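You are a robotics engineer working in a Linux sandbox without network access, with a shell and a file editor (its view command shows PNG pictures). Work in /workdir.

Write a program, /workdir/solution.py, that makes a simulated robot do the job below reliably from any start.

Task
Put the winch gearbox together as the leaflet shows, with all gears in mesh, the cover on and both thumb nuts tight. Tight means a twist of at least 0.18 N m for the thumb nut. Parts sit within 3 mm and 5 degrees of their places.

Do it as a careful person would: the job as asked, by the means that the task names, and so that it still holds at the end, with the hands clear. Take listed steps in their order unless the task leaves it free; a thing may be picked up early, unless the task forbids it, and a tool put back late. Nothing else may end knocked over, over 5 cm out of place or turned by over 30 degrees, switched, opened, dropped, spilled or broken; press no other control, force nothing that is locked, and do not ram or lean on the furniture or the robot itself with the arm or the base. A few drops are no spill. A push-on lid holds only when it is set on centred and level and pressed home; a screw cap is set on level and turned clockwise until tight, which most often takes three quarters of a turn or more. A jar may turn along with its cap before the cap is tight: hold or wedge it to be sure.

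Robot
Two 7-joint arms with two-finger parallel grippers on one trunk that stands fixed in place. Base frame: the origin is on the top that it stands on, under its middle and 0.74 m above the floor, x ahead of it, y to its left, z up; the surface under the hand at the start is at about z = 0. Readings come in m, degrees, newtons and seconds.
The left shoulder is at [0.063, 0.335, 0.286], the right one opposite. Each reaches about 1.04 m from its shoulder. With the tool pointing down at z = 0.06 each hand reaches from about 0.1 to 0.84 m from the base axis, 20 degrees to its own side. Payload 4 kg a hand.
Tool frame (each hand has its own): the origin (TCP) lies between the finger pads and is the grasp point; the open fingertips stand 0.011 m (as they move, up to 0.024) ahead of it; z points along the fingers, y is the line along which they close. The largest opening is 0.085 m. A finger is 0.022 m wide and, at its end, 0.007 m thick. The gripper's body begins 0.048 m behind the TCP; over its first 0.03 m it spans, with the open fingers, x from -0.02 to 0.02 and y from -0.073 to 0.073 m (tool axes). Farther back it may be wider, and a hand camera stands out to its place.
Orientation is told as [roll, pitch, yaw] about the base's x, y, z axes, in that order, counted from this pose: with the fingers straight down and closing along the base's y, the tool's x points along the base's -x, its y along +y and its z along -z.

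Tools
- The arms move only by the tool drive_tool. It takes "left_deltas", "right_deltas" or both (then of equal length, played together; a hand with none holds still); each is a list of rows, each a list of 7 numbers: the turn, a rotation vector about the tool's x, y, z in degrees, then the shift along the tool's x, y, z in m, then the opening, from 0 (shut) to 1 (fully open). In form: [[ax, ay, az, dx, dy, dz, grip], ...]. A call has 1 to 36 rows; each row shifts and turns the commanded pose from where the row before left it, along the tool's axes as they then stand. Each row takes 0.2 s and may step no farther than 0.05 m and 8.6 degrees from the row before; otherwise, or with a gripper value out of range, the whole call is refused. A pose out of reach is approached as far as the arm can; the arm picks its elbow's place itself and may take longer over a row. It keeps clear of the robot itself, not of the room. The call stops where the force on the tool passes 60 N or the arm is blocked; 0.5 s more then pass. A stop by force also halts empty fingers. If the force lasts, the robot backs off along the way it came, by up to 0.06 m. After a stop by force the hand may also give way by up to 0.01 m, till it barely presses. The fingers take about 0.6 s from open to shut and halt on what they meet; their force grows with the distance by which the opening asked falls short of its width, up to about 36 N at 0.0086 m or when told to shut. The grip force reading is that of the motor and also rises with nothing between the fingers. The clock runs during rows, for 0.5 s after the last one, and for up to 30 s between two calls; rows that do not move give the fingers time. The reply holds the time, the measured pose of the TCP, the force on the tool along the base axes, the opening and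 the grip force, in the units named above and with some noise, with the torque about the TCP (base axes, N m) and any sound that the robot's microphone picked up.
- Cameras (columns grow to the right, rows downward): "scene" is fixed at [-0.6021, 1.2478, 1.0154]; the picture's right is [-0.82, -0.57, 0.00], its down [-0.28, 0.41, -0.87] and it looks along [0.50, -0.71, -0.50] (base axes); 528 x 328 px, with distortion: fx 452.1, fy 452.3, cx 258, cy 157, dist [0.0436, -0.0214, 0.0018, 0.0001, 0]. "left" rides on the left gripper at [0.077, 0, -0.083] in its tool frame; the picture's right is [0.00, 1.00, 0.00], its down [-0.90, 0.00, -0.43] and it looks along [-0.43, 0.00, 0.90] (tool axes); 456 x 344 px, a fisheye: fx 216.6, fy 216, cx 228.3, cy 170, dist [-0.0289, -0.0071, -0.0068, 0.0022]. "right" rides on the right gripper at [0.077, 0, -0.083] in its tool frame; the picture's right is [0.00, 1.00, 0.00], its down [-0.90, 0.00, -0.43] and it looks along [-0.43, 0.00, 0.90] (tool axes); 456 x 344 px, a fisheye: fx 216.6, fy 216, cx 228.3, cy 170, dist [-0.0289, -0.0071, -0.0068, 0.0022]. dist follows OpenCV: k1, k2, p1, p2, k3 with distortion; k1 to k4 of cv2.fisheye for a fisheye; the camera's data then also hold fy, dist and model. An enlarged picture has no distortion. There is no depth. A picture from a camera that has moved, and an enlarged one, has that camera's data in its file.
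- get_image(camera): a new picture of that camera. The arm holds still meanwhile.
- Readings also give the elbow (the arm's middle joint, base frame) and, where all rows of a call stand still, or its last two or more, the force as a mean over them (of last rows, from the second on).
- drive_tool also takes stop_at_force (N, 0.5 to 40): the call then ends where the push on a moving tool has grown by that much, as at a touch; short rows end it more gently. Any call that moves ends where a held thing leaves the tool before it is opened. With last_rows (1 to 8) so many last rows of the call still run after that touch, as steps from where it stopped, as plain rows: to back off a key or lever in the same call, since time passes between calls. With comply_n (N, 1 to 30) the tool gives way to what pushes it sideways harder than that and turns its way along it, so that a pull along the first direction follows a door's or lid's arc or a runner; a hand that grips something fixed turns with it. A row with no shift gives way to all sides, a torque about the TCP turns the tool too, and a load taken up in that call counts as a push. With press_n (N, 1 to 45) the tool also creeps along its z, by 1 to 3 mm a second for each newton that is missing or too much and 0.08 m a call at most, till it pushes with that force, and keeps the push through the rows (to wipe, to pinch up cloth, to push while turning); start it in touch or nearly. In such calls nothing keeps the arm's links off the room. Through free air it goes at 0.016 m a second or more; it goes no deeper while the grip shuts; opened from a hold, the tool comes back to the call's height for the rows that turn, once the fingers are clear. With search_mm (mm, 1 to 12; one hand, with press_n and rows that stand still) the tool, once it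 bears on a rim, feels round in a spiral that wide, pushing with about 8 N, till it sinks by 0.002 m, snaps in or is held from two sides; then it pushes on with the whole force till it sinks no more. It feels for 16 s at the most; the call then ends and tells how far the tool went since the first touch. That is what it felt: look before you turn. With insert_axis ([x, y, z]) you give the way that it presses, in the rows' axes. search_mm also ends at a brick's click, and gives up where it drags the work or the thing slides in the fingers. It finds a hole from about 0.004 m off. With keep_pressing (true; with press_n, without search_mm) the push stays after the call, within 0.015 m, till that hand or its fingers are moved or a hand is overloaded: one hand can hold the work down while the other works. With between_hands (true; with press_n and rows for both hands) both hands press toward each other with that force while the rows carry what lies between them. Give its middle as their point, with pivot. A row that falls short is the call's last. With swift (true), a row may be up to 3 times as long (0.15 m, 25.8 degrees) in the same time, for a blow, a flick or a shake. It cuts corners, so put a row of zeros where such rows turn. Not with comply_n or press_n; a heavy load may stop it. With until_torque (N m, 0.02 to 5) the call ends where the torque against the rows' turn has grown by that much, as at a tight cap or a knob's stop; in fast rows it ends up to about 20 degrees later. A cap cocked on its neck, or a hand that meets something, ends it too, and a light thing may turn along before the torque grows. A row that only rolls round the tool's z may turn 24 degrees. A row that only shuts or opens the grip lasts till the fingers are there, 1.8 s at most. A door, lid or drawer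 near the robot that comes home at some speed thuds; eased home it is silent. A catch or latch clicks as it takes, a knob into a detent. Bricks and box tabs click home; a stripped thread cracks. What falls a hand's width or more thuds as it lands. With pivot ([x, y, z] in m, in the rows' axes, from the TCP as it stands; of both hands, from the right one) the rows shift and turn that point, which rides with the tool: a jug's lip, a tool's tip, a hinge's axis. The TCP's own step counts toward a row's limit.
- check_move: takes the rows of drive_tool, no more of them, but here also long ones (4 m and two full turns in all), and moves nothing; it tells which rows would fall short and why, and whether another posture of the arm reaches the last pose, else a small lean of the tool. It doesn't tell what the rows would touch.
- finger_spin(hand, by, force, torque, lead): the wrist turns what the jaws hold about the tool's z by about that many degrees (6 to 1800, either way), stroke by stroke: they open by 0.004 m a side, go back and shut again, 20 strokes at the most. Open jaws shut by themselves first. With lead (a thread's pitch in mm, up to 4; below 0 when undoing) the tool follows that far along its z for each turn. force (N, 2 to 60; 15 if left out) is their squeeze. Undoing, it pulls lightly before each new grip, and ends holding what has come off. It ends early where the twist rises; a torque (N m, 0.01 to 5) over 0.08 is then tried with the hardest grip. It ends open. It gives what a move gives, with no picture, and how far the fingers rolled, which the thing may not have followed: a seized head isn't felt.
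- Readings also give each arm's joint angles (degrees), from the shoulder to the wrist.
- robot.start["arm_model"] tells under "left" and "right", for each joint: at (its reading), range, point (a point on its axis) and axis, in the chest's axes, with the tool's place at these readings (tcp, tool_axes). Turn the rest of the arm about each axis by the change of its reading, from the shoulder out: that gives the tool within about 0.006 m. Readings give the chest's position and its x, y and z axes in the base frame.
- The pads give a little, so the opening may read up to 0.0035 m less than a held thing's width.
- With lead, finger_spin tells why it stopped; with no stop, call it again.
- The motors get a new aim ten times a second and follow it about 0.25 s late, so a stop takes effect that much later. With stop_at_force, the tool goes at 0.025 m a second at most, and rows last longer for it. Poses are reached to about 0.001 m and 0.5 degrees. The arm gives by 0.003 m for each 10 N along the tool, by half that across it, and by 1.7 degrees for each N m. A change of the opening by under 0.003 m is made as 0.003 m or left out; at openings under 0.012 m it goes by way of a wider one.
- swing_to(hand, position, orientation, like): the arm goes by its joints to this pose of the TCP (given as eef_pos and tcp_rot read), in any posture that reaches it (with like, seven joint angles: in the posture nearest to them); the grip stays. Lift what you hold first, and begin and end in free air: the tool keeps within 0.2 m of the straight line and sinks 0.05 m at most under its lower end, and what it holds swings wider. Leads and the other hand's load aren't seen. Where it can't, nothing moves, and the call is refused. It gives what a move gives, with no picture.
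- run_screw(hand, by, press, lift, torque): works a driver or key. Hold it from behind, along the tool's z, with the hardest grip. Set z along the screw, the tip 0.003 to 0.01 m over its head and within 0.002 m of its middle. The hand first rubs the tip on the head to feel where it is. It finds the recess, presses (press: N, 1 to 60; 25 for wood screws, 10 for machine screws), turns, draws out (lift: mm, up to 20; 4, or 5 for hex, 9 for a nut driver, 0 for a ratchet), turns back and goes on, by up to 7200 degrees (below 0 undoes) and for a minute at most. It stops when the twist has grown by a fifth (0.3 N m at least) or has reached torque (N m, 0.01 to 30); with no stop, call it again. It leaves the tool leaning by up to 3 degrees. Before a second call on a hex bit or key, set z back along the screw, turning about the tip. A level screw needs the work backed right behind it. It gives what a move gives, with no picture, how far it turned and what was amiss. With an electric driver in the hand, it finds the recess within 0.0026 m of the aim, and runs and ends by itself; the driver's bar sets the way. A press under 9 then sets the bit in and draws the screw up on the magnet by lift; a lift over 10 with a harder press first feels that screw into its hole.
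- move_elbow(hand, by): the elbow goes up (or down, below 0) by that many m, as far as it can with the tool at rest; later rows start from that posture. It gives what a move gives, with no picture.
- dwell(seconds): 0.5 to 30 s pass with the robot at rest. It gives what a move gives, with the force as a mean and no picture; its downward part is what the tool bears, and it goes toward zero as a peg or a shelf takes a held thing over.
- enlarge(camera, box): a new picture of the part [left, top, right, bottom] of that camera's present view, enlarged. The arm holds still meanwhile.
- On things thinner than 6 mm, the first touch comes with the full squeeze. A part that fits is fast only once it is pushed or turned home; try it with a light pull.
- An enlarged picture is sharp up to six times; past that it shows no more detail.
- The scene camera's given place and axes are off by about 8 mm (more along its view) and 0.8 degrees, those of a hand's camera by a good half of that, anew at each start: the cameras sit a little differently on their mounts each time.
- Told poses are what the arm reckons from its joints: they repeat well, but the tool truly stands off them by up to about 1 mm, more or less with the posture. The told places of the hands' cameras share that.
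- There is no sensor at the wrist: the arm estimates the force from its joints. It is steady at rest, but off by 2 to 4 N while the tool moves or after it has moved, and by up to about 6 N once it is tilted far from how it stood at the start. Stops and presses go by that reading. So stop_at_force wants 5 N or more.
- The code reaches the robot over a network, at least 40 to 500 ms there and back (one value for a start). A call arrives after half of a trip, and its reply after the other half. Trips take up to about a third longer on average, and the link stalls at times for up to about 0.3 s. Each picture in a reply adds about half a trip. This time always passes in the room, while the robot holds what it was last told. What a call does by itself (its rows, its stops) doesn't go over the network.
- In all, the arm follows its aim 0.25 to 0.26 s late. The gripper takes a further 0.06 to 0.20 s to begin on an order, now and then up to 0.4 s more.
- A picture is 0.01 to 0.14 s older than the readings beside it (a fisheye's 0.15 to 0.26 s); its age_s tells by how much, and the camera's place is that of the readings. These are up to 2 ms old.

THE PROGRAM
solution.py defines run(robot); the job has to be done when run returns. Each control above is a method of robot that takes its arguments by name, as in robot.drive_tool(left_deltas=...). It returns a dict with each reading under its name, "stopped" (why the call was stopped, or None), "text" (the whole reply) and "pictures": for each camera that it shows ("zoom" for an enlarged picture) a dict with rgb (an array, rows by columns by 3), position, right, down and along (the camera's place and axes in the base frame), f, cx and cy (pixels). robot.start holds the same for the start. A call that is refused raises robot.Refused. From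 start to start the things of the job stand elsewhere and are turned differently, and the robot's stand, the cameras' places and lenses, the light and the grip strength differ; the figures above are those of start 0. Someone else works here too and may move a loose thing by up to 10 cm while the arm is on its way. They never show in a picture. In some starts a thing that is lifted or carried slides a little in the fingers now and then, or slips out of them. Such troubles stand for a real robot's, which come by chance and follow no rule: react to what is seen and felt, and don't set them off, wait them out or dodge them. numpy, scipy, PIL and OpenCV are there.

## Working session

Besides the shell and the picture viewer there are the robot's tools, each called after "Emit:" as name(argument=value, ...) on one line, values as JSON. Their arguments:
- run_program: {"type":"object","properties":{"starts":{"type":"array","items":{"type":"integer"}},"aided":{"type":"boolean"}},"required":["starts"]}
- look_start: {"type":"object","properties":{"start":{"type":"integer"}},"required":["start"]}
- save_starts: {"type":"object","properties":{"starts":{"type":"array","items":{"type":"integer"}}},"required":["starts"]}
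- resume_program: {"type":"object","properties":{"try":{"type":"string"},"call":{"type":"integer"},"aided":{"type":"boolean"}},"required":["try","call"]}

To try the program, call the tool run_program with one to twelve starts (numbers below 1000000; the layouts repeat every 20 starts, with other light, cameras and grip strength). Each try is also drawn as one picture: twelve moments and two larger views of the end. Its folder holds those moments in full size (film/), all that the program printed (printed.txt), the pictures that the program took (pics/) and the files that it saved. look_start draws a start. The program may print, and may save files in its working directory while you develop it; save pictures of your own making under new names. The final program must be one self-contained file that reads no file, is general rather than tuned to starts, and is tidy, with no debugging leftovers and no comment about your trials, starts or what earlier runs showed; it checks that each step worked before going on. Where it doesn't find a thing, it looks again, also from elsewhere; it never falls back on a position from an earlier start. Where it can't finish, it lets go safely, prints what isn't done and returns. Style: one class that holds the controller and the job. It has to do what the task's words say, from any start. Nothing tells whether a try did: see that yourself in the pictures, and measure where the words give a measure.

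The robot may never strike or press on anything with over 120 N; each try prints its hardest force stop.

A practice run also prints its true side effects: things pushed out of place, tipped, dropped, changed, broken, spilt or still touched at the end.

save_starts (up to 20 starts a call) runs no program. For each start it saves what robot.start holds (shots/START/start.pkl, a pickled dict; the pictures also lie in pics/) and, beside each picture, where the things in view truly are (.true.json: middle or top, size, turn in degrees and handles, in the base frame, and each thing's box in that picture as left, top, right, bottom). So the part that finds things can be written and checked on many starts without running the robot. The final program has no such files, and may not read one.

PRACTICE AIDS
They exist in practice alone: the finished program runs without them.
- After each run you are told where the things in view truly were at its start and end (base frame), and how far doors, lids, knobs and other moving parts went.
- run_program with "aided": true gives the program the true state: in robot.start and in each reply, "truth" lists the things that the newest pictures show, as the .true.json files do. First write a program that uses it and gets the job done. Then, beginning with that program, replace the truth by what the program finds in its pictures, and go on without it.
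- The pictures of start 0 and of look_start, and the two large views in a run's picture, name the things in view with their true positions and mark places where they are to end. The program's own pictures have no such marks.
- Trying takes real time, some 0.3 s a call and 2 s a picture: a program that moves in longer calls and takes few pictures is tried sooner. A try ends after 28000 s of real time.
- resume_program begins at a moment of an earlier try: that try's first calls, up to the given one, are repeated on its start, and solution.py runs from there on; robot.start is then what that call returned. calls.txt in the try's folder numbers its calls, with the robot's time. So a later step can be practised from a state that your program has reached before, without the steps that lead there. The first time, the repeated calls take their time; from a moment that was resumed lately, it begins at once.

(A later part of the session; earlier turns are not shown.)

```bash
cd /workdir; sed -n 851,1300p src/main.py
```

```text
        ray = camera[:3, :3] @ self.rays(view, pixel)
        return camera[:3, 3] + ray * (z - camera[2, 3]) / ray[2]

    # ---------------------------------------------------------------- fitting shapes to pictures

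    @staticmethod
    def hidden(points, eye, solids, inset=0.4 * MM):
        """Which points have one of the tubes between them and the eye."""
        x, y, inner, outer, bottom, top = solids.T[:, :, None]
        dx, dy, dz = (eye - points).T
        a, b = ((z - points[:, 2]) / (dz + 1e-9) for z in (bottom + inset, top - inset))
        first, last = np.maximum(np.minimum(a, b), 0), np.minimum(np.maximum(a, b), 1)
        ox, oy = points[:, 0] - x, points[:, 1] - y
        nearest = np.clip(-(ox * dx + oy * dy) / (dx * dx + dy * dy + 1e-12), first, last)
        least, one, two = ((ox + t * dx) ** 2 + (oy + t * dy) ** 2 for t in (nearest, first, last))
        through = (np.maximum(one, two) < (inner + inset) ** 2) & (inner > 0)
        return ((first < last) & (least < (outer - inset) ** 2) & ~through).any(0)

    def edges(self, kind, at, view, blocked=True):
        """A shape's edges as a view would show them: points, pixels, normals and depths."""
        shape, eye = self.shapes[kind], self.camera(view)[:3, 3]
        seen_from = local(at, eye)
        points, tangents = [shape.points], [shape.tangents]
        for x, y, _, radius, bottom, top in shape.walls:
            dx, dy = seen_from[0] - x, seen_from[1] - y
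            if np.hypot(dx, dy) > radius + 0.15 * abs(seen_from[2]):
                angles = np.arctan2(dy, dx) + np.array([[-1], [1]]) * np.arccos(radius / np.hypot(dx, dy))
                outline = polar(radius, angles, np.arange(bottom + shape.step / 2, top, shape.step)).reshape(-1, 3)
                points.append(outline + [x, y, 0])
                tangents.append(np.broadcast_to(UP, outline.shape))
        points, tangents = np.vstack(points), np.vstack(tangents)
        keep = ~self.hidden(points, seen_from, shape.solids)
        points, placed = points[keep], carry(at, points[keep])
        pixels, depth = self.project(view, placed)
        along = self.project(view, carry(at, points + tangents[keep] * MM))[0] - pixels
        keep = ((depth > 0.02) & (pixels > 3).all(1) & (pixels < np.array(view.field.shape[1::-1]) - 4).all(1)
                & (np.linalg.norm(along, axis=1) * depth / view.f > 0.3 * MM))
        for frame, solids in view.blockers if blocked else ():
            keep &= ~self.hidden(local(frame, placed), local(frame, eye), solids)
        return points[keep], pixels[keep], unit(along[keep])[:, ::-1] * [1, -1], depth[keep]

    def score(self, kind, at, views):
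        """How well the pictures' edges run along those of a shape, from 0 to 1."""
        total, count = 0.0, 0.1 * len(self.shapes[kind].points) * len(views)
        seen = 0
        for view in views:
            _, pixels, normals, _ = self.edges(kind, at, view)
            if len(pixels):
                total += (sample(view.field, pixels[None])[0] * doubled(normals)).sum()
                seen += len(pixels)
        return float(total / max(seen, count))

    def match(self, kind, at, view, reach):
        """For points on a shape's edges, the planes of sight through the nearest edges in a view."""
        points, pixels, normals, depth = self.edges(kind, at, view)
        if len(points) == 0:
            return points, points, depth, depth
        size = np.median(depth) / view.f
        span = max(reach / size, 1.5)
        steps = np.arange(-int(span) - 2, int(span) + 3)
        xx, xy, yy = sample(view.tensor, pixels[:, None] + normals[:, None] * steps[:, None]).transpose(2, 0, 1)
        nx, ny = normals.T[:, :, None]
        across = np.maximum(xx * nx * nx + xy * nx * ny + yy * ny * ny, 0)
        slope = np.sqrt(across)
        clean = np.maximum(2 * across - xx - yy, 0) / (xx + yy + view.grain)
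        before, here, after = slope[:, :-2], slope[:, 1:-1], slope[:, 2:]
        weight = clean[:, 1:-1] * (here >= before) * (here > after)
        pick = np.arange(len(points)), (weight * np.sqrt(here) * np.exp(-(steps[1:-1] / span) ** 2)).argmax(1)
        between = 0.5 * (before - after)[pick] / ((before - 2 * here + after)[pick] - 1e-9)
        found = pixels + normals * (steps[1:-1][pick[1]] + between.clip(-0.5, 0.5))[:, None]
        planes = unit(np.cross(self.rays(view, found), self.rays(view, found + normals[:, ::-1] * [1, -1])))
        return points, planes, weight[pick], np.full(len(points), max(size, 0.2 * MM))

    def adjust(self, at, views, matches, reach, slack, moved, pivot=None):
        """One robust step of a pose toward its matches; a slack of twelve moves the mount too."""
        slack = np.pad(slack, (0, 12 - len(slack)))
        pivot = pose(at[:3, 3]) if pivot is None else pivot
        rows, errors = [], []
        for view, (points, planes, _, _) in zip(views, matches):
            camera = view.told @ self.mount[view.hand]
            seen, about = local(camera, carry(at, points)), local(pivot, carry(at, points))
            normals = planes @ camera[:3, :3].T @ pivot[:3, :3]
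            rows.append(np.hstack([normals, np.cross(about, normals), -planes, np.cross(planes, seen)]))
            errors.append((planes * seen).sum(1))
        rows, errors = np.vstack(rows) * slack, np.concatenate(errors)
        weights, sizes = (np.concatenate([match[k] for match in matches]) for k in (2, 3))
        step = np.zeros(12)
        for _ in range(4):
            misfit = (errors + rows @ step) / np.maximum(0.4 * reach, 0.6 * sizes)
            weighted = rows.T * (0.3 * weights / (1 + misfit ** 2) / sizes ** 2)
            step = -np.linalg.solve(weighted @ rows + np.eye(12), weighted @ errors + moved)
        moved += step
        step *= slack
        self.mount[views[0].hand] = self.mount[views[0].hand] @ pose(step[6:9], step[9:])
        return pivot @ pose(step[:3], step[3:6]) @ np.linalg.inv(pivot) @ at

    def fit(self, kind, at, views, slack, pivot=None):
        moved = np.zeros(12)
        for reach in np.geomspace(1.6 * self.shapes[kind].step, 0.5 * MM, 6):
            matches = [self.match(kind, at, view, reach) for view in views]
            at = self.adjust(at, views, matches, reach, slack, moved, pivot)
        return at

    def search(self, kind, guesses, views, span, keep):
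        """The best of some guesses near one place, each slid about by a span (level, upright)."""
        step, middle = self.shapes[kind].step, carry(guesses[0], self.shapes[kind].middle)
        wide, high = (np.arange(-count, count + 1) * step for count in np.round(np.append(span, 0)[:2] / step / [1, 2]))
        shifts = np.stack(np.meshgrid(wide, wide, 2 * high, indexing='ij'), -1).reshape(len(wide), -1, 3)
        totals, counts = np.zeros((len(guesses), *shifts.shape[:2])), np.ones(len(guesses))
        for view in views:
            centre, depth = self.project(view, middle)
            zoom = min(round(max(depth, 0.05) / view.f / step, 2), 1.0)
            if zoom not in view.coarse:
                small = cv2.resize(view.field, None, fx=zoom, fy=zoom, interpolation=cv2.INTER_AREA)
                view.coarse[zoom] = cv2.GaussianBlur(small, (0, 0), 0.6)
            slides = (self.project(view, middle + shifts)[0] - centre) * zoom
            half = min(int(np.abs(slides).max()) + 1, 50)
            padded = np.pad(view.coarse[zoom], ((half, half + 1), (half, half + 1), (0, 0)))
            windows = np.lib.stride_tricks.sliding_window_view(padded, (2 * half + 1, 2 * half + 1, 2))[:, :, 0]
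            for k, at in enumerate(guesses):
                _, pixels, normals, _ = self.edges(kind, at, view, blocked=len(guesses) < 10)
                x, y = ((pixels + 0.5) * zoom).astype(int).T
                agreement = (windows[y, x].reshape(len(x), (2 * half + 1) ** 2, 2) @ doubled(normals)[:, :, None]).sum(0)
                totals[k] += sample(agreement.reshape(2 * half + 1, -1), slides + half)
                counts[k] += len(x)
        totals = totals.reshape(len(guesses), -1)
        order = np.argsort(-totals.max(1) / np.sqrt(counts))[:keep]
        return [pose(shifts.reshape(-1, 3)[totals[k].argmax()]) @ guesses[k] for k in order]

    def best(self, kind, guesses, views, span, slack, pivot=None):
        """The pose that fits best, starting from some guesses, with its score."""
        fits = [self.fit(kind, at, views, slack, pivot) for at in self.search(kind, guesses, views, span, 4)]
        return max(((at, self.score(kind, at, views)) for at in fits), key=lambda one: one[1])

    def turned(self, kind, at):
        """A pose in all turns about its axis that look different."""
        shape = self.shapes[kind]
        return [at @ spin(angle / max(shape.teeth, 1)) for angle in around(shape.phases)]

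    def recognise(self, kind, views, point, tilts, span, depth=4 * MM):
        """The best pose of a part whose middle is near a point, with its score."""
        shape = self.shapes[kind]
        guesses = [pose(point, polar(angle * DEG, toward)) @ pose(-shape.middle) for angle in tilts
                   for toward in around(max(1, round(24 * np.sin(angle * DEG))))]
        if shape.teeth:
            guesses = self.search(kind, guesses, views, span, 8 if kind in SMALL else 2)
            guesses, span = [guess for at in guesses for guess in self.turned(kind, at)], 2 * shape.step
        return self.best(kind, guesses, views, span, [4 * MM, 4 * MM, depth] + [10 * DEG] * 3)

    # ---------------------------------------------------------------- planning

    def distance(self, kind, points):
        """About how far points, in a shape's own frame, lie outside it."""
        shape = self.shapes[kind]
        gaps = (np.abs(points * [1, 1, 0]) + points * UP - shape.slab).max(1) if shape.slab is not None else np.inf
        for x, y, inner, outer, bottom, top in shape.solids:
            radius = np.hypot(points[:, 0] - x, points[:, 1] - y)
            bore = inner - radius if inner > 0.01 else -1
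            gaps = np.minimum(gaps, np.maximum(np.maximum(radius - outer, bore),
                                               np.maximum(points[:, 2] - top, bottom - points[:, 2])))
        return gaps

    def lowest(self, kind, at):
        return carry(at, self.shapes[kind].points)[:, 2].min()

    def cells(self, points):
        return (points[:, 1::-1] - self.grid[0, 0, 1::-1]) / (3 * MM)

    def clutter_gap(self, points):
        """How far points keep from the other things on the bench, taken as the taller the broader."""
        room = sample(self.room, self.cells(points).clip(0, np.array(self.room.shape[::-1]) - 1)[None])[0]
        height = np.clip(0.065 + 3 * (-room - 0.03), 0.065, 0.28)
        return np.maximum(room, points[:, 2] - height).min()

    @staticmethod
    def hull(gap):
        """Points on the outside of the gripper and its camera, in the tool's frame."""
        pads = [(x, side * (gap / 2 + out), z) for x in np.linspace(-0.011, 0.011, 5) for side in (-1, 1)
                for z, thick in ((TIP, 0.007), (0.016, 0.0075), (0.008, 0.0085), (-0.004, 0.013), (-0.015, 0.02))
                for out in (0, thick)]
        links = product((-0.014, 0, 0.014), (-gap / 2 - 0.03, gap / 2 + 0.03), [-0.03])
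        body = product((-0.02, 0.02), np.linspace(-0.073, 0.073, 11), (-0.048, -0.078))
        camera = product(np.linspace(0.045, 0.105, 6), np.linspace(-0.025, 0.025, 5), (-0.068, -0.11))
        wrist = product((-0.085, 0.085), (-0.045, 0.045), (-0.15, -0.2))
        return np.array([*pads, *links, *body, *camera, *wrist])

    def arm(self, hand, tools):
        """The way from the shoulder to the wrist."""
        return tools[..., :3, 3] - WRIST * tools[..., :3, 2] - self.shoulder[hand]

    def bearing(self, hand, tools):
        x, y, _ = self.arm(hand, tools).T
        return np.arctan2(y, x)

    def wind(self, hand, tools):
        """How far the wrist is turned from having its camera point away from the shoulder."""
        return wrap(heading(tools @ FLIP) - self.bearing(hand, tools))

    def strain(self, hand, tools):
        """How awkward poses are for an arm; infinite where they are plainly out of reach."""
        arm, wind, leaning = self.arm(hand, tools), np.abs(self.wind(hand, tools)), tilt(tools @ FLIP)
        reach, mast, other = (np.linalg.norm(way, axis=-1) for way in (
            arm, (arm + self.shoulder[hand])[..., :2], self.arm(OTHER[hand], tools)[..., :2]))
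        squeeze = np.minimum(mast - 0.15, other - 0.2)
        cost = ((wind / (110 * DEG)) ** 2 + (leaning / (35 * DEG)) ** 2 + np.maximum(0.28 - reach, 0) / 0.03
                + np.maximum(reach - 0.5, 0) / 0.2 + np.maximum(0.04 - squeeze, 0) / 0.04)
        within = (reach > 0.255) & (reach < 0.71) & (squeeze > 0) & (wind < 165 * DEG) & (leaning < 51 * DEG)
        return np.where(within, cost, np.inf)

    def costs(self, hand, options):
        tools = np.reshape([option.tool for option in options], (-1, 4, 4))
        return self.strain(hand, tools) + [option.cost for option in options]

    def crowding(self, tool, gap, part):
        """A cost for how near the gripper comes to things; the part to be taken may be close."""
        points = carry(tool, self.hull(gap))
        things = [('case', self.case), ('board', self.board)]
        things += [(other.kind, other.at) for other in self.loose
                   if other is not part and other.score > 0.33 and np.linalg.norm((other.at - tool)[:3, 3]) < 0.25]
        gaps = np.array([self.distance(kind, local(at, points)).min() for kind, at in things])
        own = self.distance(part.kind, local(part.at, points)).min() if part else 1
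        firm = np.append(gaps, [points[:, 2].min(), own])
        loose = np.append(gaps, max(self.clutter_gap(points), -0.01))
        return 20 * np.maximum(1.5 - firm / MM, 0).sum() + 3 * (np.maximum(1 - loose / 0.008, 0) ** 2).sum()

    def choose(self, hand, options, part=None):
        """The cheapest option that keeps clear of things and that the arm can reach."""
        queue = [(cost, k, False) for k, cost in enumerate(self.costs(hand, options))]
        heapq.heapify(queue)
        refused = []
        while queue and queue[0][0] < 60 and len(refused) < 20:
            cost, k, weighed = heapq.heappop(queue)
            tool = options[k].tool
            if not weighed:
                heapq.heappush(queue, (cost + self.crowding(tool, options[k].gap, part), k, True))
            elif not any(np.abs(tool - other).max() < 0.1 for other in refused):
                if self.reachable(hand, tool):
                    return options[k]
                refused.append(tool)
        return None

    def grasps(self, part):
        """Ways to take a part; one that is not along its axis costs setting it down again."""
        shape, options, azimuths = self.shapes[part.kind], [], around(36)
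        turns = part.at @ np.array([spin(azimuth) for azimuth in azimuths])
        ears = 3 * np.cos(azimuths) ** 2 * (part.kind == 'cover')
        for grip, angle in product(shape.grips, np.arange(-14, 15) * 10 * DEG):
            offset, width, low, high = grip
            turn = pose((0, offset, (low + high) / 2), (0, angle, 0)) @ FLIP
            possible = tilt(turns @ turn @ FLIP) < 51 * DEG
            square = width == shape.grips[0][1] and abs(angle) < 11 * DEG
            cost = abs(angle) / (10 * DEG) if square else 4 + 2 * (angle / (60 * DEG)) ** 2 + (angle > 35 * DEG)
            contact = np.outer(np.linspace(-0.5, 0.5, 9) * (high - low), turn[2, :3])
            shifts = product(np.array([0] if square else [0, -4, 4, -8, 8]) * MM,
                             (high - low) / 2 - np.array([2.5, 4, 0.5]) * MM)
            for k, (aside, depth) in enumerate(shifts if possible.any() else ()):
                x, _, z = (contact - [aside, 0, depth]).T
                slight = max(0.65 - ((np.abs(x) < 9.5 * MM) & (z < -0.5 * MM)).mean(), 0)
                tools = turns[possible] @ turn @ pose((aside, 0, depth - TIP))
                options += [Record(cost=cost + 0.1 * k + 4 * slight + extra, grip=grip, gap=width + 0.015, tool=tool)
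                            for tool, extra in zip(tools, ears[possible])]
        return options

    def effort(self, hand, part, seat):
        """Roughly how hard it is for this arm to take a part and bring it to its seat."""
        over = pointing_down(carry(self.case, seat.place) + 0.04 * UP, 0)
        take = self.costs(hand, self.grasps(part)).min(initial=20)
        return take + min(self.strain(hand, over), 3) - 2 * SIDE[hand] * part.at[1, 3]

    def standings(self, gap, taken):
        """Ways to set the held part down on the board, clear of the other things."""
        hand, kind = self.hold.hand, self.hold.kind
        spots = carry(self.board, [(x, y, BOARD + 0.01) for x in np.arange(-0.12, 0.121, 0.02)
                                   for y in np.arange(-0.36, 0.361, 0.02)])
        radius = self.shapes[kind].radius
        free = np.minimum(-self.distance('board', local(self.board, spots - UP)) + 0.01,
                          sample(self.room, self.cells(spots)[None])[0])
        for thing, at in [('case', self.case)] + [(part.kind, part.at) for part in self.loose]:
            free = np.minimum(free, self.distance(thing, local(at, spots)))
        for spot in taken:
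            free = np.minimum(free, np.linalg.norm(spots - spot, axis=1) - 0.05)
        reach = np.linalg.norm(spots[:, :2] - self.shoulder[hand][:2], axis=1)
        costs = (np.maximum(radius + 0.04 - free, 0) / 0.01 + np.maximum(np.abs(reach - 0.42) - 0.12, 0) / 0.02
                 + np.linalg.norm(spots[:, :2] - self.tool(hand)[:2, 3], axis=1) / 0.2)
        options, hull = [], self.hull(gap)
        for k, azimuth, limit in product([k for k in np.argsort(costs)[:16] if free[k] > radius + 0.005],
                                         around(12), np.array([50, 43, 36, 30]) * DEG):
            tool = spin(azimuth) @ np.linalg.inv(self.hold.at)
            rest = max(tilt(tool @ FLIP) - limit, 0)
            tool = pose(turn=-unit(lean(tool @ FLIP)) * rest) @ tool
            at = tool @ self.hold.at
            bottom = self.lowest(kind, at)
            drop = max(bottom + 2 * MM - carry(tool, hull)[:, 2].min(), 0)
            middle = carry(at, self.shapes[kind].middle)
            place = [*(spots[k] - middle)[:2], BOARD + drop - bottom]
            options.append(Record(cost=costs[k] + rest / (8 * DEG) + drop / (2 * MM), gap=gap, drop=drop,
                                  tool=pose(place) @ tool))
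        return options

    # ---------------------------------------------------------------- moving

    def tool(self, hand):
        roll, pitch, yaw = np.radians(self.now[hand + '_tcp_rot'])
        return (pose(self.now[hand + '_eef_pos'], yaw * UP) @ pose(turn=(0, pitch, 0))
                @ pose(turn=(roll, 0, 0)) @ spin(np.pi) @ FLIP)

    def drive(self, hand, rows, **guard):
        """Play rows with the present opening; whether they ran to their end."""
        for first in range(0, len(rows), 36):
            deltas = [[*map(float, row), float(self.grip[hand])] for row in rows[first:first + 36]]
            self.now = self.robot.drive_tool(**{hand + '_deltas': deltas}, **guard)
            if self.now['stopped']:
                return False
        return True

    def between(self, hand, start, goal, stride, turn):
        """Poses on a straight way, with the wrist turning the way that does not wind it up."""
        swing = (self.wind(hand, goal) - self.wind(hand, start)
                 + wrap(self.bearing(hand, goal) - self.bearing(hand, start)))
        shift, leaning = goal[:3, 3] - start[:3, 3], lean(goal @ FLIP) - lean(start @ FLIP)
        count = int(max(np.linalg.norm(shift) / stride, (abs(swing) + np.linalg.norm(leaning)) / turn)) + 1
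        return [pointing_down(start[:3, 3] + t * shift, heading(start @ FLIP) + t * swing, lean(start @ FLIP) + t * leaning)
                for t in np.arange(1, count + 1) / count]

    def rows(self, hand, stations, stride, turn=8 * DEG, rest=1):
        rows, last = [], self.tool(hand)
        for station in stations:
            for tool in self.between(hand, last, station, stride, turn):
                step, last = np.linalg.inv(last) @ tool, tool
                rows.append([*cv2.Rodrigues(step[:3, :3])[0].ravel() / DEG, *step[:3, 3]])
            rows += [[0] * 6] * rest
        return rows

    def move(self, hand, *stations, stride=0.035, **guard):
        return self.drive(hand, self.rows(hand, stations, stride) + [[0] * 6], **guard)

    def clear_aloft(self, hand, tool):
        return (np.linalg.norm(self.arm(hand, tool)) > 0.255
                and self.clutter_gap(carry(tool, self.hull(self.grip[hand] * OPENING))) > 0.02)

    def route(self, hand, goal):
        """Stations up, across and down to a goal, no higher than the things and the arm call for."""
        for height in np.arange(CARRY, 0.36, 0.04):
            up, over = (pose(max(height - tool[2, 3], 0) * UP) @ tool for tool in (self.tool(hand), goal))
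            if all(self.clear_aloft(hand, tool) for tool in self.between(hand, up, over, 0.04, 25 * DEG)[:-1]):
                break
        return [station for station, end in ((up, self.tool(hand)), (over, goal)) if station[2, 3] > end[2, 3]] + [goal]

    def reachable(self, hand, goal):
        rows = self.rows(hand, self.route(hand, goal @ pose(-0.045 * UP)) + [goal], 0.08, 30 * DEG, 0)
        reply = self.robot.check_move(**{hand + '_deltas': [[*map(float, row), 1.0] for row in rows[:36]]})
        return not any('fall short' in key for key in reply)

    def travel(self, hand, goal):
        """Go to a pose in free air; whether the tool got there."""
        for _ in range(2):
            if not self.move(hand, *self.route(hand, goal)) and self.hold:
                return False
            if np.abs(self.tool(hand) - goal)[:3].max(0) @ [0.05, 0.05, 0.05, 1] < 0.006:
                return True
        return False

    def rise(self, hand, back=0.0):
        """Go up to the carrying height, first drawing the fingers back by so much."""
        clear = self.tool(hand) @ pose(-back * UP)
        self.move(hand, clear, pose(max(CARRY - clear[2, 3], 0) * UP) @ clear, stride=0.012)

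    def fingers(self, hand, gap):
        self.grip[hand] = min(gap / OPENING, 1.0)
        self.drive(hand, [[0] * 6])

    def let_go(self, hand, gap):
        self.fingers(hand, gap)
        self.hold = None
        self.rise(hand, 0.022)

    def unwind(self, hand):
        """Lift the tool a little and turn the wrist's last joint to the middle of its range."""
        model = self.robot.start['arm_model'][hand]
        turn = -self.now[hand + '_joint angles'][6] * np.sign(np.dot(model['axis'][6], model['tool_axes'][2]))
        self.drive(hand, [[0, 0, 0, 0, 0, -0.025]] * 2 + [[0, 0, turn / 10, 0, 0, 0]] * 10 + [[0] * 6])

    def park(self, hand):
        """Bring an arm to its side of the bench, and there into its plain posture."""
        rest = pointing_down((0.33, SIDE[hand] * 0.53, 0.33), 0)
        if np.linalg.norm(self.tool(hand)[:3, 3] - rest[:3, 3]) > 0.02:
            self.travel(hand, rest)
        if np.abs(np.subtract(self.now[hand + '_joint angles'], POSTURE)).max() > 35:
            with suppress(self.robot.Refused):
                self.now = self.robot.swing_to(hand=hand, position=rest[:3, 3].tolist(),
                                               orientation=[0, 0, 180], like=POSTURE)

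    def use(self, hand):
        """Clear the bench for one arm, and untwist that arm if it has wound itself up."""
        self.park(OTHER[hand])
        if not self.hold and abs(self.now[hand + '_joint angles'][2]) > 80:
            self.park(hand)


def run(robot):
    GearboxFitter(robot).work()
```

```bash
cd /workdir/src; cat harness.py mk.sh tp.py ed.py
```

```text
# ---- development harness (appended to main.py) ----
import os, sys, time, pickle, traceback, functools
cv2.setNumThreads(1)
OPT = dict(skip_tighten=True, replay=None, upto=0, stop_after=None, limit=7000)
#OPT#
NAMES = {'planet': 'planet gear', 'sun': 'sun gear', 'nut': 'thumb nut', 'ring': 'ring gear', 'cover': 'gear cover', 'case': 'winch gear case', 'board': 'winch board'}
LOG = Record(f=None, depth=0, clock=0.0, calls=0, t0=time.time(), real={})

def say(*a):
    if LOG.f:
        print('%4d %6.1f %4d %s%s' % (LOG.calls, LOG.clock, time.time() - LOG.t0, ' ' * LOG.depth, ' '.join(map(str, a))), file=LOG.f, flush=True)

def pack(reply):
    out = dict(reply)
    if out.get('pictures'):
        out['pictures'] = {k: {**p, 'rgb': cv2.imencode('.png', np.ascontiguousarray(p['rgb']), [cv2.IMWRITE_PNG_COMPRESSION, 1])[1].tobytes()} for k, p in out['pictures'].items()}
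    return out

def unpack(reply):
    out = dict(reply)
    if out.get('pictures'):
        out['pictures'] = {k: {**p, 'rgb': cv2.imdecode(np.frombuffer(p['rgb'], np.uint8), cv2.IMREAD_COLOR)} for k, p in out['pictures'].items()}
    return out

def stream(path):
    with open(path, 'rb') as f:
        while True:
            try:
                yield pickle.load(f)
            except EOFError:
                return

class EndOfTape(BaseException):
    pass

class Tape:
    """Records a live robot; may first replay an earlier record."""
    def __init__(s, live, out, replay=None, upto=0):
        s.live, s.out, s.upto = live, out and open(out, 'wb'), upto
        s.Refused = live.Refused if live else type('Refused', (Exception,), {})
        s.old = stream(replay) if replay else None
        s.start = unpack(next(s.old)[2]) if replay else live.start
        s.truth = list(s.start.get('truth') or [])
        s.hardest = 0
        s.keep('start', {}, s.start)
    def keep(s, name, kw, reply):
        if s.out:
            pickle.dump((name, kw, pack(reply)), s.out); s.out.flush()
    def __getattr__(s, name):
        def call(**kw):
            if s.live and time.time() - LOG.t0 > OPT['limit']:
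                raise EndOfTape()
            LOG.real[name] = LOG.real.get(name, 0) - time.time()
            if s.old and (LOG.calls < s.upto or not s.live):
                try:
                    was, _, reply = next(s.old)
                except StopIteration:
                    raise EndOfTape()
                if was != name:
                    say('TAPE MISMATCH', was, name); raise EndOfTape()
                reply = unpack(reply)
            else:
                try:
                    reply = getattr(s.live, name)(**kw)
                except s.Refused as e:
                    reply = {'refused': str(e)}
            LOG.calls += 1; LOG.real[name] += time.time()
            s.keep(name, kw, reply)
            if 'refused' in reply:
                say('REFUSED', name, reply['refused']); raise s.Refused(reply['refused'])
            LOG.clock = reply.get('clock', LOG.clock)
            if reply.get('truth'):
                s.truth = reply['truth']
            if name == 'check_move':
                if any('fall short' in k for k in reply):
                    say('- check_move:', ' '.join(reply['text'].split())[:230])
            elif name != 'enlarge':
                h = kw.get('hand') or ('left' if 'left_deltas' in kw else 'right')
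                extra = [l for l in reply['text'].split('\n') if l.strip() and not l.startswith(('stops so far', 'left_', 'right_', 'clock', 'chest', 'left joints', 'right joints'))]
                guards = {k: v for k, v in kw.items() if not k.endswith('deltas') and k != 'hand'}
                rows = kw.get(h + '_deltas', [])
                if extra or guards or (len(rows) == 1 and kw[h + '_deltas'][0][6] < 0.1) or OPT.get('verbose'):
                    say('-', name[:6], h[0], len(rows), guards or '', np.round(reply[h + '_eef_pos'], 4).tolist(), 'F', reply[h + '_wrist_force'], 'gap', reply[h + '_finger_gap'], reply[h + '_gripper_force'], ' | '.join(extra)[:300], np.round(reply[h + '_joint angles']).astype(int) if name == 'swing_to' else '')
            return reply
        return call

def brief(v):
    if isinstance(v, np.ndarray) and v.shape == (4, 4):
        down = v[2, 2] < -0.5
        w = v @ FLIP if down else v
        return '[%.4f %.4f %.4f %s%.1f t%.1f]' % (*v[:3, 3], 'az' if down else 'h', heading(w) / DEG, tilt(w) / DEG)
    if isinstance(v, Record):
        if hasattr(v, 'name'): return v.name
        if hasattr(v, 'kind'): return '%s%s s%.2f' % (v.kind, brief(v.at), getattr(v, 'score', 0))
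        if hasattr(v, 'tool'): return 'opt c%.1f %s' % (v.cost, brief(v.tool))
        return '.'
    if isinstance(v, (list, tuple)): return '(%s)' % ' '.join(map(brief, v)) if len(v) < 4 else '<%d>' % len(v)
    if isinstance(v, (float, np.floating)): return '%.4f' % v
    if isinstance(v, np.ndarray): return str(np.round(v, 4).tolist())
    return str(v)

class Dev(GearboxFitter):
    def versus(self, kind, at):
        T = [t for t in self.robot.truth if t['name'] == NAMES[kind]]
        if not T: return ''
        c = carry(at, self.shapes[kind].middle)
        t = min(T, key=lambda t: np.linalg.norm(np.array(t['centre']) - c))
        period = 360 / max(self.shapes[kind].teeth, 1) if kind != 'case' else 180
        return 'TRUE d%s dyaw %.1f tilt %s' % (np.round((c - t['centre']) * 1e3, 1).tolist(), wrap(heading(at) / DEG - t['yaw'], period), t['tilt'])
    def best(self, kind, guesses, views, span, slack, pivot=None):
        at, score = super().best(kind, guesses, views, span, slack, pivot)
        caller = sys._getframe(1)
        while caller.f_back and (caller.f_code.co_name in ('recognise', 'inner') or caller.f_code.co_name.startswith('<')): caller = caller.f_back
        who = caller.f_code.co_name
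        if who not in ('list_small', 'take_stock', 'find_case'):
            say('best', who, kind, brief(at), 's%.2f' % score, self.versus(kind, at))
        if OPT.get('hook'): OPT['hook'](self, who, kind, at, score, views)
        return at, score
    def take_stock(self, views):
        super().take_stock(views)
        say('case', brief(self.case), 'board', brief(self.board))
        for part in self.loose: say('loose', brief(part), self.versus(part.kind, part.at))
    def calibrate(self, hand):
        ok = super().calibrate(hand)
        say('mount', hand, np.round(self.mount[hand][:3, 3] * 1e3, 1), np.round(cv2.Rodrigues(self.mount[hand][:3, :3])[0].ravel() / DEG, 2), 'case', brief(self.case), self.versus('case', self.case))
        return ok
    def in_hand(self):
        ok = super().in_hand()
        if self.hold: say('hold', np.round(self.hold.at[:3, 3] * 1e3, 1), 'lean', np.round(lean(FLIP @ self.hold.at)[:2] / DEG, 1), 'h %.1f' % (heading(FLIP @ self.hold.at) / DEG))
        return ok
    def travel(self, hand, goal):
        ok = super().travel(hand, goal)
        if not ok: say('TRAVEL FAILED', hand, brief(goal), 'at', brief(self.tool(hand)), np.round(self.now[hand + '_joint angles']).tolist())
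        return ok
    def tighten(self, seat):
        if not OPT['skip_tighten']: super().tighten(seat)
    def fit_in(self, seat):
        super().fit_in(seat)
        if OPT['stop_after'] == seat.name: raise RuntimeError('dev stop')

def traced(name):
    plain = getattr(Dev, name)
    def inner(self, *a, **k):
        say('>', name, *map(brief, a)); LOG.depth += 1
        try:
            out = plain(self, *a, **k)
        finally:
            LOG.depth -= 1
        if out is not None: say('<', name, brief(out))
        return out
    setattr(Dev, name, inner)

for _n in 'prepare fit_in pick_up insert come_over seated inspect set_down tighten run_nut clear_hands survey find_case find_board calibrate examine choose let_go'.split():
    if hasattr(Dev, _n): traced(_n)

def run(robot):
    tag = os.path.basename(os.getcwd())
    LOG.f = open('log.txt', 'w')
    say('cwd', os.getcwd())
    try:
        Dev(Tape(robot, 'tape.pkl', OPT['replay'], OPT['upto'])).work()
    except EndOfTape:
        say('TIME LIMIT'); print('dev time limit')
    except Exception:
        say(traceback.format_exc()); print(traceback.format_exc()[-600:])
    import resource
    say('END real %.0f s cpu %.0f s mem %d MB' % (time.time() - LOG.t0, time.process_time(), resource.getrusage(resource.RUSAGE_SELF).ru_maxrss / 1024), {k: int(v) for k, v in LOG.real.items()})
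#!/bin/bash
# usage: mk.sh "OPT.update(...)"
cd /workdir/src
{ echo "import os; os.environ['OPENBLAS_NUM_THREADS']='1'"; cat main.py; echo; echo; sed "s|^#OPT#|${1:-pass}|" harness.py; } > /workdir/solution.py
python3 -c "import ast;ast.parse(open('/workdir/solution.py').read())" && echo built
# offline tape tools
import os; os.environ['OPENBLAS_NUM_THREADS']='1'
import sys,time,re
src=open('/workdir/src/main.py').read()+'\n'+open('/workdir/src/harness.py').read()
exec(compile(src,'prog','exec'))
from dev import sheet,rgb_of
def calls(run):
    return list(stream('/workdir/runs/%s/tape.pkl'%run))
def mounts(run):
    out={}
    for l in open('/workdir/runs/%s/log.txt'%run):
        m=re.search(r'mount (\w+) \[(.*?)\] \[(.*?)\]',l)
        if m: out[m[1]]=pose(np.array(m[2].split(),float)*MM,np.array(m[3].split(),float)*DEG)
    return out
class Still:
    """a robot that serves one recorded picture"""
    def __init__(s,start): s.start=start; s.truth=[]
    def enlarge(s,**k): s.truth=s.reply.get('truth',[]); return s.reply
def session(run):
    C=calls(run); r=Still(unpack(C[0][2])); e=Dev(r); e.mount=mounts(run)
    def view(n):
        assert C[n][0]=='enlarge',C[n][0]
        k=n
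        while 'left_eef_pos' not in C[k][2]: k-=1
        e.now=dict(C[k][2]); r.reply=unpack(C[n][2]); h=C[n][1]['camera']
        v=e.look(h,carry(e.tool(h),0.05*UP),0.03); v.truth=r.truth; v.tool=e.tool(h); v.gap=e.now[h+'_finger_gap']
        return v
    return e,C,view
def true_pose(e,v,kind,near):
    t=min([t for t in v.truth if t['name']==NAMES[kind]],key=lambda t:np.linalg.norm(t['centre']-near))
    return pose(t['centre'],UP*t['yaw']*DEG)@pose(-e.shapes[kind].middle),t
def overlay(e,view,items,scale=1.,text=''):
    im=cv2.resize(rgb_of(view),None,fx=scale,fy=scale,interpolation=cv2.INTER_CUBIC if scale>=1 else cv2.INTER_AREA)
    for kind,at in items:
        for u in e.edges(kind,at,view)[1]:
            x,y=np.round((u+.5)*scale-.5).astype(int)
            if 0<=x<im.shape[1] and 0<=y<im.shape[0]: im[y:y+2,x:x+2]=(255,0,255) if kind!='cover' else (255,255,0)
    cv2.putText(im,text,(3,12),0,0.42,(0,255,255))
    return im
def fill_case(e,upto):
    """add the seated parts' solids to the case, as the program has them"""
    e.shapes['case'].solids=draw_shapes()['case'].solids
    for seat in e.seats[:upto]:
        at=pose(seat.place,UP*np.pi/2); solids=e.shapes[seat.kind].solids.copy()
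        solids[:,:2]=carry(at,solids[:,:3]*[1,1,0])[:,:2]; solids[:,4:]+=seat.place[2]
        e.shapes['case'].solids=np.vstack([e.shapes['case'].solids,solids])
s=open('/workdir/src/main.py').read()
def rep(a,b,n=1):
    global s
    assert s.count(a)==n,(s.count(a),a)
    s=s.replace(a,b)
def block(start,end,new):
    global s
    assert s.count(start)==1,(s.count(start),start)
    i=s.index(start); j=s.index(end,i)
    s=s[:i]+new+s[j:]
def done():
    compile(s,'main','exec'); open('/workdir/src/main.py','w').write(s)
```

```bash
cd /workdir/runs; grep -n "fit_in ring" 019_start59/log.txt | head; awk '/> fit_in ring/{f=1} f{print} /> fit_in planet/{exit}' 019_start42/log.txt | cut -c1-220 | head -70
```

```text
36:  43   76.5  284 > fit_in ring gear
  42   83.4  306 > fit_in ring gear
  43   98.0  344  > examine left ring[0.3576 0.1469 0.0138 h-2.2 t2.0] s0.79
  47  106.2  367   best examine ring [0.3568 0.1493 0.0123 h5.1 t0.4] s0.82 TRUE d[-0.2, -0.7, 0.3] dyaw 3.9 tilt 0
  47  106.2  367  < examine True
  47  106.2  367  > pick_up left ring[0.3568 0.1494 0.0120 h5.0 t0.0] s0.82
  47  106.2  367   > choose left <9288> ring[0.3568 0.1494 0.0120 h5.0 t0.0] s0.82
  48  106.2  370   < choose opt c0.0 [0.3804 0.2001 0.0435 az-25.0 t0.0]
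  50  110.9  381   best pick_up ring [0.3566 0.1501 0.0132 h5.1 t0.0] s0.78 TRUE d[-0.4, 0.1, 1.2] dyaw 3.9 tilt 0
  51  115.2  391   - drive_ l 14 {'stop_at_force': 8} [0.38, 0.2006, 0.0443] F [2.4, 0.6, -2.9] gap 0.0264 0.0  
  52  116.5  404   - drive_ l 1  [0.3801, 0.2005, 0.0444] F [2.4, 0.3, -2.9] gap 0.0121 37.4  
  54  120.1  440   best in_hand ring [0.3557 0.1522 0.1152 h4.4 t3.0] s0.77 TRUE d[-0.6, 0.9, 2.2] dyaw 4.2 tilt 3
  54  120.1  440   hold [-0.7 54.8 34.3] lean [ 2.9 -0.5] h 29.3
  54  120.1  440  < pick_up True
  54  120.1  440  > insert ring gear
  54  120.1  440   > choose left <36>
  55  120.1  444   < choose opt c0.0 [0.3852 -0.0139 0.0715 az-50.0 t3.0]
  55  120.1  444   > come_over ring gear 5.4105
  57  124.8  465    best in_hand ring [0.3425 -0.0499 0.1004 h-20.7 t0.3] s0.72 TRUE d[0.5, 1.1, 1.4] dyaw 4.1 tilt 1
  57  124.8  465    hold [-0.6 54.2 34.8] lean [ 3.  -0.4] h 29.3
  58  124.8  471    best check_case case [0.3417 -0.0503 0.0120 h-0.2 t0.0] s0.76 TRUE d[-0.3, -0.3, -10.0] dyaw 89.8 tilt 0
  58  124.8  471   < come_over True
  60  128.6  490   best in_hand ring [0.3416 -0.0496 0.0510 h-20.8 t0.1] s0.70 TRUE d[0.6, 1.4, 2.0] dyaw 4.0 tilt 1
  60  128.6  490   hold [-1.  54.3 34.1] lean [ 3.  -0.1] h 29.3
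  61  128.6  495   best check_case case [0.3419 -0.0496 0.0120 h0.2 t0.0] s0.67 TRUE d[-0.1, 0.4, -10.0] dyaw -89.8 tilt 0
  62  133.1  526   - drive_ l 11 {'stop_at_force': 10} [0.3856, -0.0144, 0.0728] F [5.3, 1.5, -0.9] gap 0.0121 37.8  
  62  133.1  526   > let_go left 0.0185
  64  138.3  561  > seated left ring gear
  64  138.3  561   > inspect left ring gear
  65  138.3  563    best check_case case [0.3422 -0.0501 0.0120 h-0.1 t0.0] s0.61 TRUE d[0.2, -0.1, -10.0] dyaw 89.9 tilt 0
  66  138.3  567    best inspect ring [0.3415 -0.0502 0.0414 h5.1 t0.5] s0.83 TRUE d[-0.4, -0.1, 1.4] dyaw 4.2 tilt 0
  66  138.3  567   < inspect [-0.0007 -0.0001 0.0294 h5.1 t0.5]
  66  138.3  567  < seated True
  66  138.3  567 > fit_in planet gear 1
```

```bash
cd /workdir/runs; awk '/> fit_in ring/{f=1} f{print} /> fit_in planet/{exit}' 019_start59/log.txt | cut -c1-200 | head -75
```

```text
  43   76.5  284 > fit_in ring gear
  43   76.5  285  > examine right ring[0.3577 0.0474 0.0134 h5.3 t0.1] s0.82
  47   94.0  332   best examine ring [0.3561 0.0483 0.0122 h5.2 t0.4] s0.78 TRUE d[-0.8, -1.7, 0.2] dyaw 4.1 tilt 0
  47   94.0  332  < examine True
  47   94.0  332  > pick_up right ring[0.3562 0.0482 0.0120 h5.3 t0.0] s0.78
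  47   94.0  332   > choose right <9288> ring[0.3562 0.0482 0.0120 h5.3 t0.0] s0.78
  48   94.0  335   < choose opt c0.0 [0.3960 0.0088 0.0435 az45.3 t0.0]
  50   98.5  347   best pick_up ring [0.3555 0.0481 0.0134 h5.3 t0.0] s0.77 TRUE d[-1.5, -1.9, 1.4] dyaw 4.2 tilt 0
  51  102.3  356   - drive_ r 13 {'stop_at_force': 8} [0.3953, 0.009, 0.0451] F [-2.0, -0.9, 1.5] gap 0.0267 0.1  
  52  103.3  368   - drive_ r 1  [0.3956, 0.0089, 0.045] F [-0.7, -0.9, 1.4] gap 0.0119 24.0  
  53  105.4  392   - drive_ r 13  [0.3953, 0.0083, 0.1106] F [-0.6, 1.1, -2.4] gap 0.0 19.1 stopped in row 8 (right hand): the held thing left the tool; the commanded pose is now the measured one 
  53  105.4  392   > survey
  74  127.1  483    > find_case (. .)
  74  127.1  485    < find_case True
  74  127.1  493    case [0.3421 -0.1517 0.0120 h0.0 t0.0] board [0.3122 -0.1515 0.0000 h-0.1 t0.0]
  74  127.1  493    loose cover[0.2897 -0.4059 0.0149 h5.1 t0.8] s0.85 TRUE d[-0.2, -1.7, 2.8] dyaw 0.1 tilt 0
  74  127.1  493    loose ring[0.3611 0.0433 0.0132 h-0.8 t0.1] s0.81 TRUE d[0.1, -1.7, 1.2] dyaw -4.0 tilt 0
  74  127.1  493    loose nut[0.1860 -0.2389 0.0118 h0.0 t1.6] s0.81 TRUE d[-0.2, -1.8, -0.7] dyaw 40.0 tilt 0
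  74  127.1  493    loose nut[0.1523 -0.2997 0.0002 h0.0 t4.1] s0.78 TRUE d[-1.2, -1.7, -0.3] dyaw -81.0 tilt 0
  74  127.1  493    loose sun[0.1784 -0.0306 0.0118 h13.0 t0.7] s0.70 TRUE d[0.4, -1.5, -0.7] dyaw 0.0 tilt 0
  74  127.1  493    loose planet[0.1844 0.1656 0.0119 h1.4 t0.4] s0.58 TRUE d[0.3, -1.4, -0.6] dyaw 0.4 tilt 0
  74  127.1  493    loose planet[0.3051 0.2041 0.0119 h12.1 t1.7] s0.57 TRUE d[0.8, -1.6, -0.6] dyaw 0.1 tilt 0
  74  127.1  493    loose planet[0.4046 0.2202 0.0021 h6.2 t29.4] s0.52 TRUE d[1.6, -3.2, -8.1] dyaw -1.8 tilt 30
  74  127.1  493    loose nut[0.1916 0.2996 0.0009 h-0.6 t30.3] s0.25 TRUE d[8.7, 538.8, -12.6] dyaw 39.4 tilt 0
  74  127.1  493    loose nut[0.1973 0.3379 0.0009 h0.3 t23.3] s0.25 TRUE d[13.1, 572.5, -12.2] dyaw 40.3 tilt 0
  74  127.1  493  < pick_up False
  74  127.1  493  > examine left ring[0.3611 0.0433 0.0132 h-0.8 t0.1] s0.81
  78  145.1  553   best examine ring [0.3605 0.0459 0.0122 h-1.1 t0.4] s0.84 TRUE d[-0.4, 0.9, 0.2] dyaw -4.3 tilt 0
  78  145.1  553  < examine True
  78  145.1  553  > pick_up left ring[0.3606 0.0459 0.0120 h-1.2 t0.0] s0.84
  78  145.1  553   > choose left <9288> ring[0.3606 0.0459 0.0120 h-1.2 t0.0] s0.84
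  79  145.1  556   < choose opt c0.0 [0.3170 0.0108 0.0435 az-51.2 t0.0]
  81  149.5  570   best pick_up ring [0.3613 0.0463 0.0128 h-1.2 t0.0] s0.84 TRUE d[0.3, 1.3, 0.8] dyaw 4.3 tilt 0
  82  153.4  581   - drive_ l 14 {'stop_at_force': 8} [0.3169, 0.011, 0.0436] F [1.9, 0.1, 0.4] gap 0.0267 0.0  
  83  154.7  595   - drive_ l 1  [0.3165, 0.0115, 0.0439] F [0.0, 1.3, 1.2] gap 0.0119 24.4  
  84  156.9  622   - drive_ l 13  [0.317, 0.0113, 0.1178] F [-0.6, 1.1, -1.0] gap 0.0 19.4 stopped in row 9 (left hand): the held thing left the tool; the commanded pose is now the measured one 
  84  156.9  622   > survey
 105  179.8  731    > find_case (. .)
 105  179.8  734    < find_case True
 105  179.8  745    case [0.3419 -0.1533 0.0120 h-0.2 t0.0] board [0.3122 -0.1515 0.0000 h-0.1 t0.0]
 105  179.8  745    loose cover[0.2898 -0.4062 0.0145 h5.0 t0.8] s0.84 TRUE d[-0.2, -1.9, 2.4] dyaw 0.0 tilt 0
 105  179.8  745    loose ring[0.3572 0.0372 0.0131 h7.5 t0.1] s0.82 TRUE d[0.3, -1.8, 1.1] dyaw -4.2 tilt 0
 105  179.8  745    loose nut[0.1858 -0.2392 0.0118 h0.0 t1.0] s0.80 TRUE d[-0.3, -2.1, -0.7] dyaw 40.0 tilt 0
 105  179.8  745    loose nut[0.1522 -0.3007 0.0002 h-0.0 t5.1] s0.79 TRUE d[-1.2, -2.4, -0.3] dyaw -81.0 tilt 0
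 105  179.8  745    loose sun[0.1784 -0.0310 0.0118 h12.9 t1.0] s0.66 TRUE d[0.3, -1.9, -0.7] dyaw -0.1 tilt 0
 105  179.8  745    loose planet[0.3054 0.2046 0.0121 h11.9 t1.4] s0.58 TRUE d[1.1, -1.2, -0.4] dyaw -0.1 tilt 0
 105  179.8  745    loose planet[0.1847 0.1660 0.0119 h1.1 t0.6] s0.57 TRUE d[0.6, -0.9, -0.6] dyaw 0.1 tilt 0
 105  179.8  745    loose planet[0.4048 0.2222 0.0020 h5.8 t29.3] s0.53 TRUE d[1.9, -1.2, -8.3] dyaw -2.2 tilt 30
 105  179.8  745    loose nut[0.0444 -0.2455 0.0009 h0.2 t23.7] s0.26 TRUE d[-112.3, 51.1, -0.2] dyaw -80.8 tilt 0
 105  179.8  745    loose nut[0.1985 0.3427 0.0009 h-0.4 t27.0] s0.25 TRUE d[14.1, 576.7, -12.4] dyaw 39.6 tilt 0
 105  179.8  745    loose planet[0.2996 0.1837 0.0135 h17.1 t27.1] s0.21 TRUE d[-1.1, -27.5, -0.5] dyaw 5.1 tilt 0
 105  179.8  745    loose nut[0.1997 0.2759 0.0009 h-1.1 t37.1] s0.20 TRUE d[13.0, 517.4, -13.1] dyaw 38.9 tilt 0
 105  179.8  745    loose planet[0.1905 0.1421 0.0135 h0.4 t23.8] s0.20 TRUE d[11.6, -26.7, -0.2] dyaw -0.6 tilt 0
 105  179.8  745    loose nut[0.2853 0.2767 0.0008 h2.3 t27.9] s0.19 TRUE d[100.9, 516.8, -12.5] dyaw 42.3 tilt 0
 105  179.8  745    loose nut[0.3206 0.2781 0.0009 h-0.1 t30.6] s0.17 TRUE d[133.5, 518.7, -12.7] dyaw 39.9 tilt 0
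 105  179.8  745    loose sun[0.2054 0.3002 0.0015 h5.1 t32.9] s0.16 TRUE d[27.0, 321.9, -13.1] dyaw -7.9 tilt 0
 105  179.8  745  < pick_up False
 105  179.8  745  > examine right ring[0.3572 0.0372 0.0131 h7.5 t0.1] s0.82
 109  200.8  810   best examine ring [0.3558 0.0377 0.0117 h7.4 t0.4] s0.74 TRUE d[-1.1, -1.3, -0.3] dyaw 4.2 tilt 0
 109  200.8  810  < examine True
 109  200.8  810  > pick_up right ring[0.3560 0.0377 0.0120 h7.4 t0.0] s0.74
 109  200.8  810   > choose right <9288> ring[0.3560 0.0377 0.0120 h7.4 t0.0] s0.74
 110  200.8  813   < choose opt c0.0 [0.3088 0.0679 0.0435 az57.4 t0.0]
 112  205.0  832   best pick_up ring [0.3516 0.0336 0.0120 h6.8 t0.0] s-0.00 TRUE d[43.6, -33.4, 0.0] dyaw -0.3 tilt 0
 112  205.0  832   > survey
 133  228.1  941    > find_case (. .)
 133  228.1  944    < find_case True
 133  228.1  952    case [0.3422 -0.1518 0.0120 h-0.0 t0.0] board [0.3122 -0.1515 0.0000 h-0.1 t0.0]
 133  228.1  952    loose cover[0.2899 -0.4059 0.0143 h4.9 t0.9] s0.85 TRUE d[-0.1, -1.7, 2.2] dyaw -0.1 tilt 0
 133  228.1  952    loose ring[0.3085 0.0645 0.0135 h2.6 t0.2] s0.82 TRUE d[0.5, -2.5, 1.5] dyaw 4.1 tilt 0
 133  228.1  952    loose nut[0.1860 -0.2390 0.0118 h0.0 t0.8] s0.76 TRUE d[-0.1, -1.9, -0.7] dyaw 40.0 tilt 0
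 133  228.1  952    loose nut[0.1523 -0.3008 0.0009 h-0.0 t8.4] s0.68 TRUE d[-0.8, -2.2, 0.3] dyaw -81.0 tilt 0
 133  228.1  952    loose sun[0.1729 -0.0372 0.0004 h12.7 t0.7] s0.65 TRUE d[-5.2, -8.2, -12.1] dyaw -0.3 tilt 0
 133  228.1  952    loose planet[0.3052 0.2046 0.0120 h12.1 t1.9] s0.59 TRUE d[1.0, -1.0, -0.5] dyaw 0.1 tilt 0
 133  228.1  952    loose planet[0.1846 0.1662 0.0120 h25.1 t0.6] s0.56 TRUE d[0.4, -0.8, -0.5] dyaw 0.1 tilt 0
```

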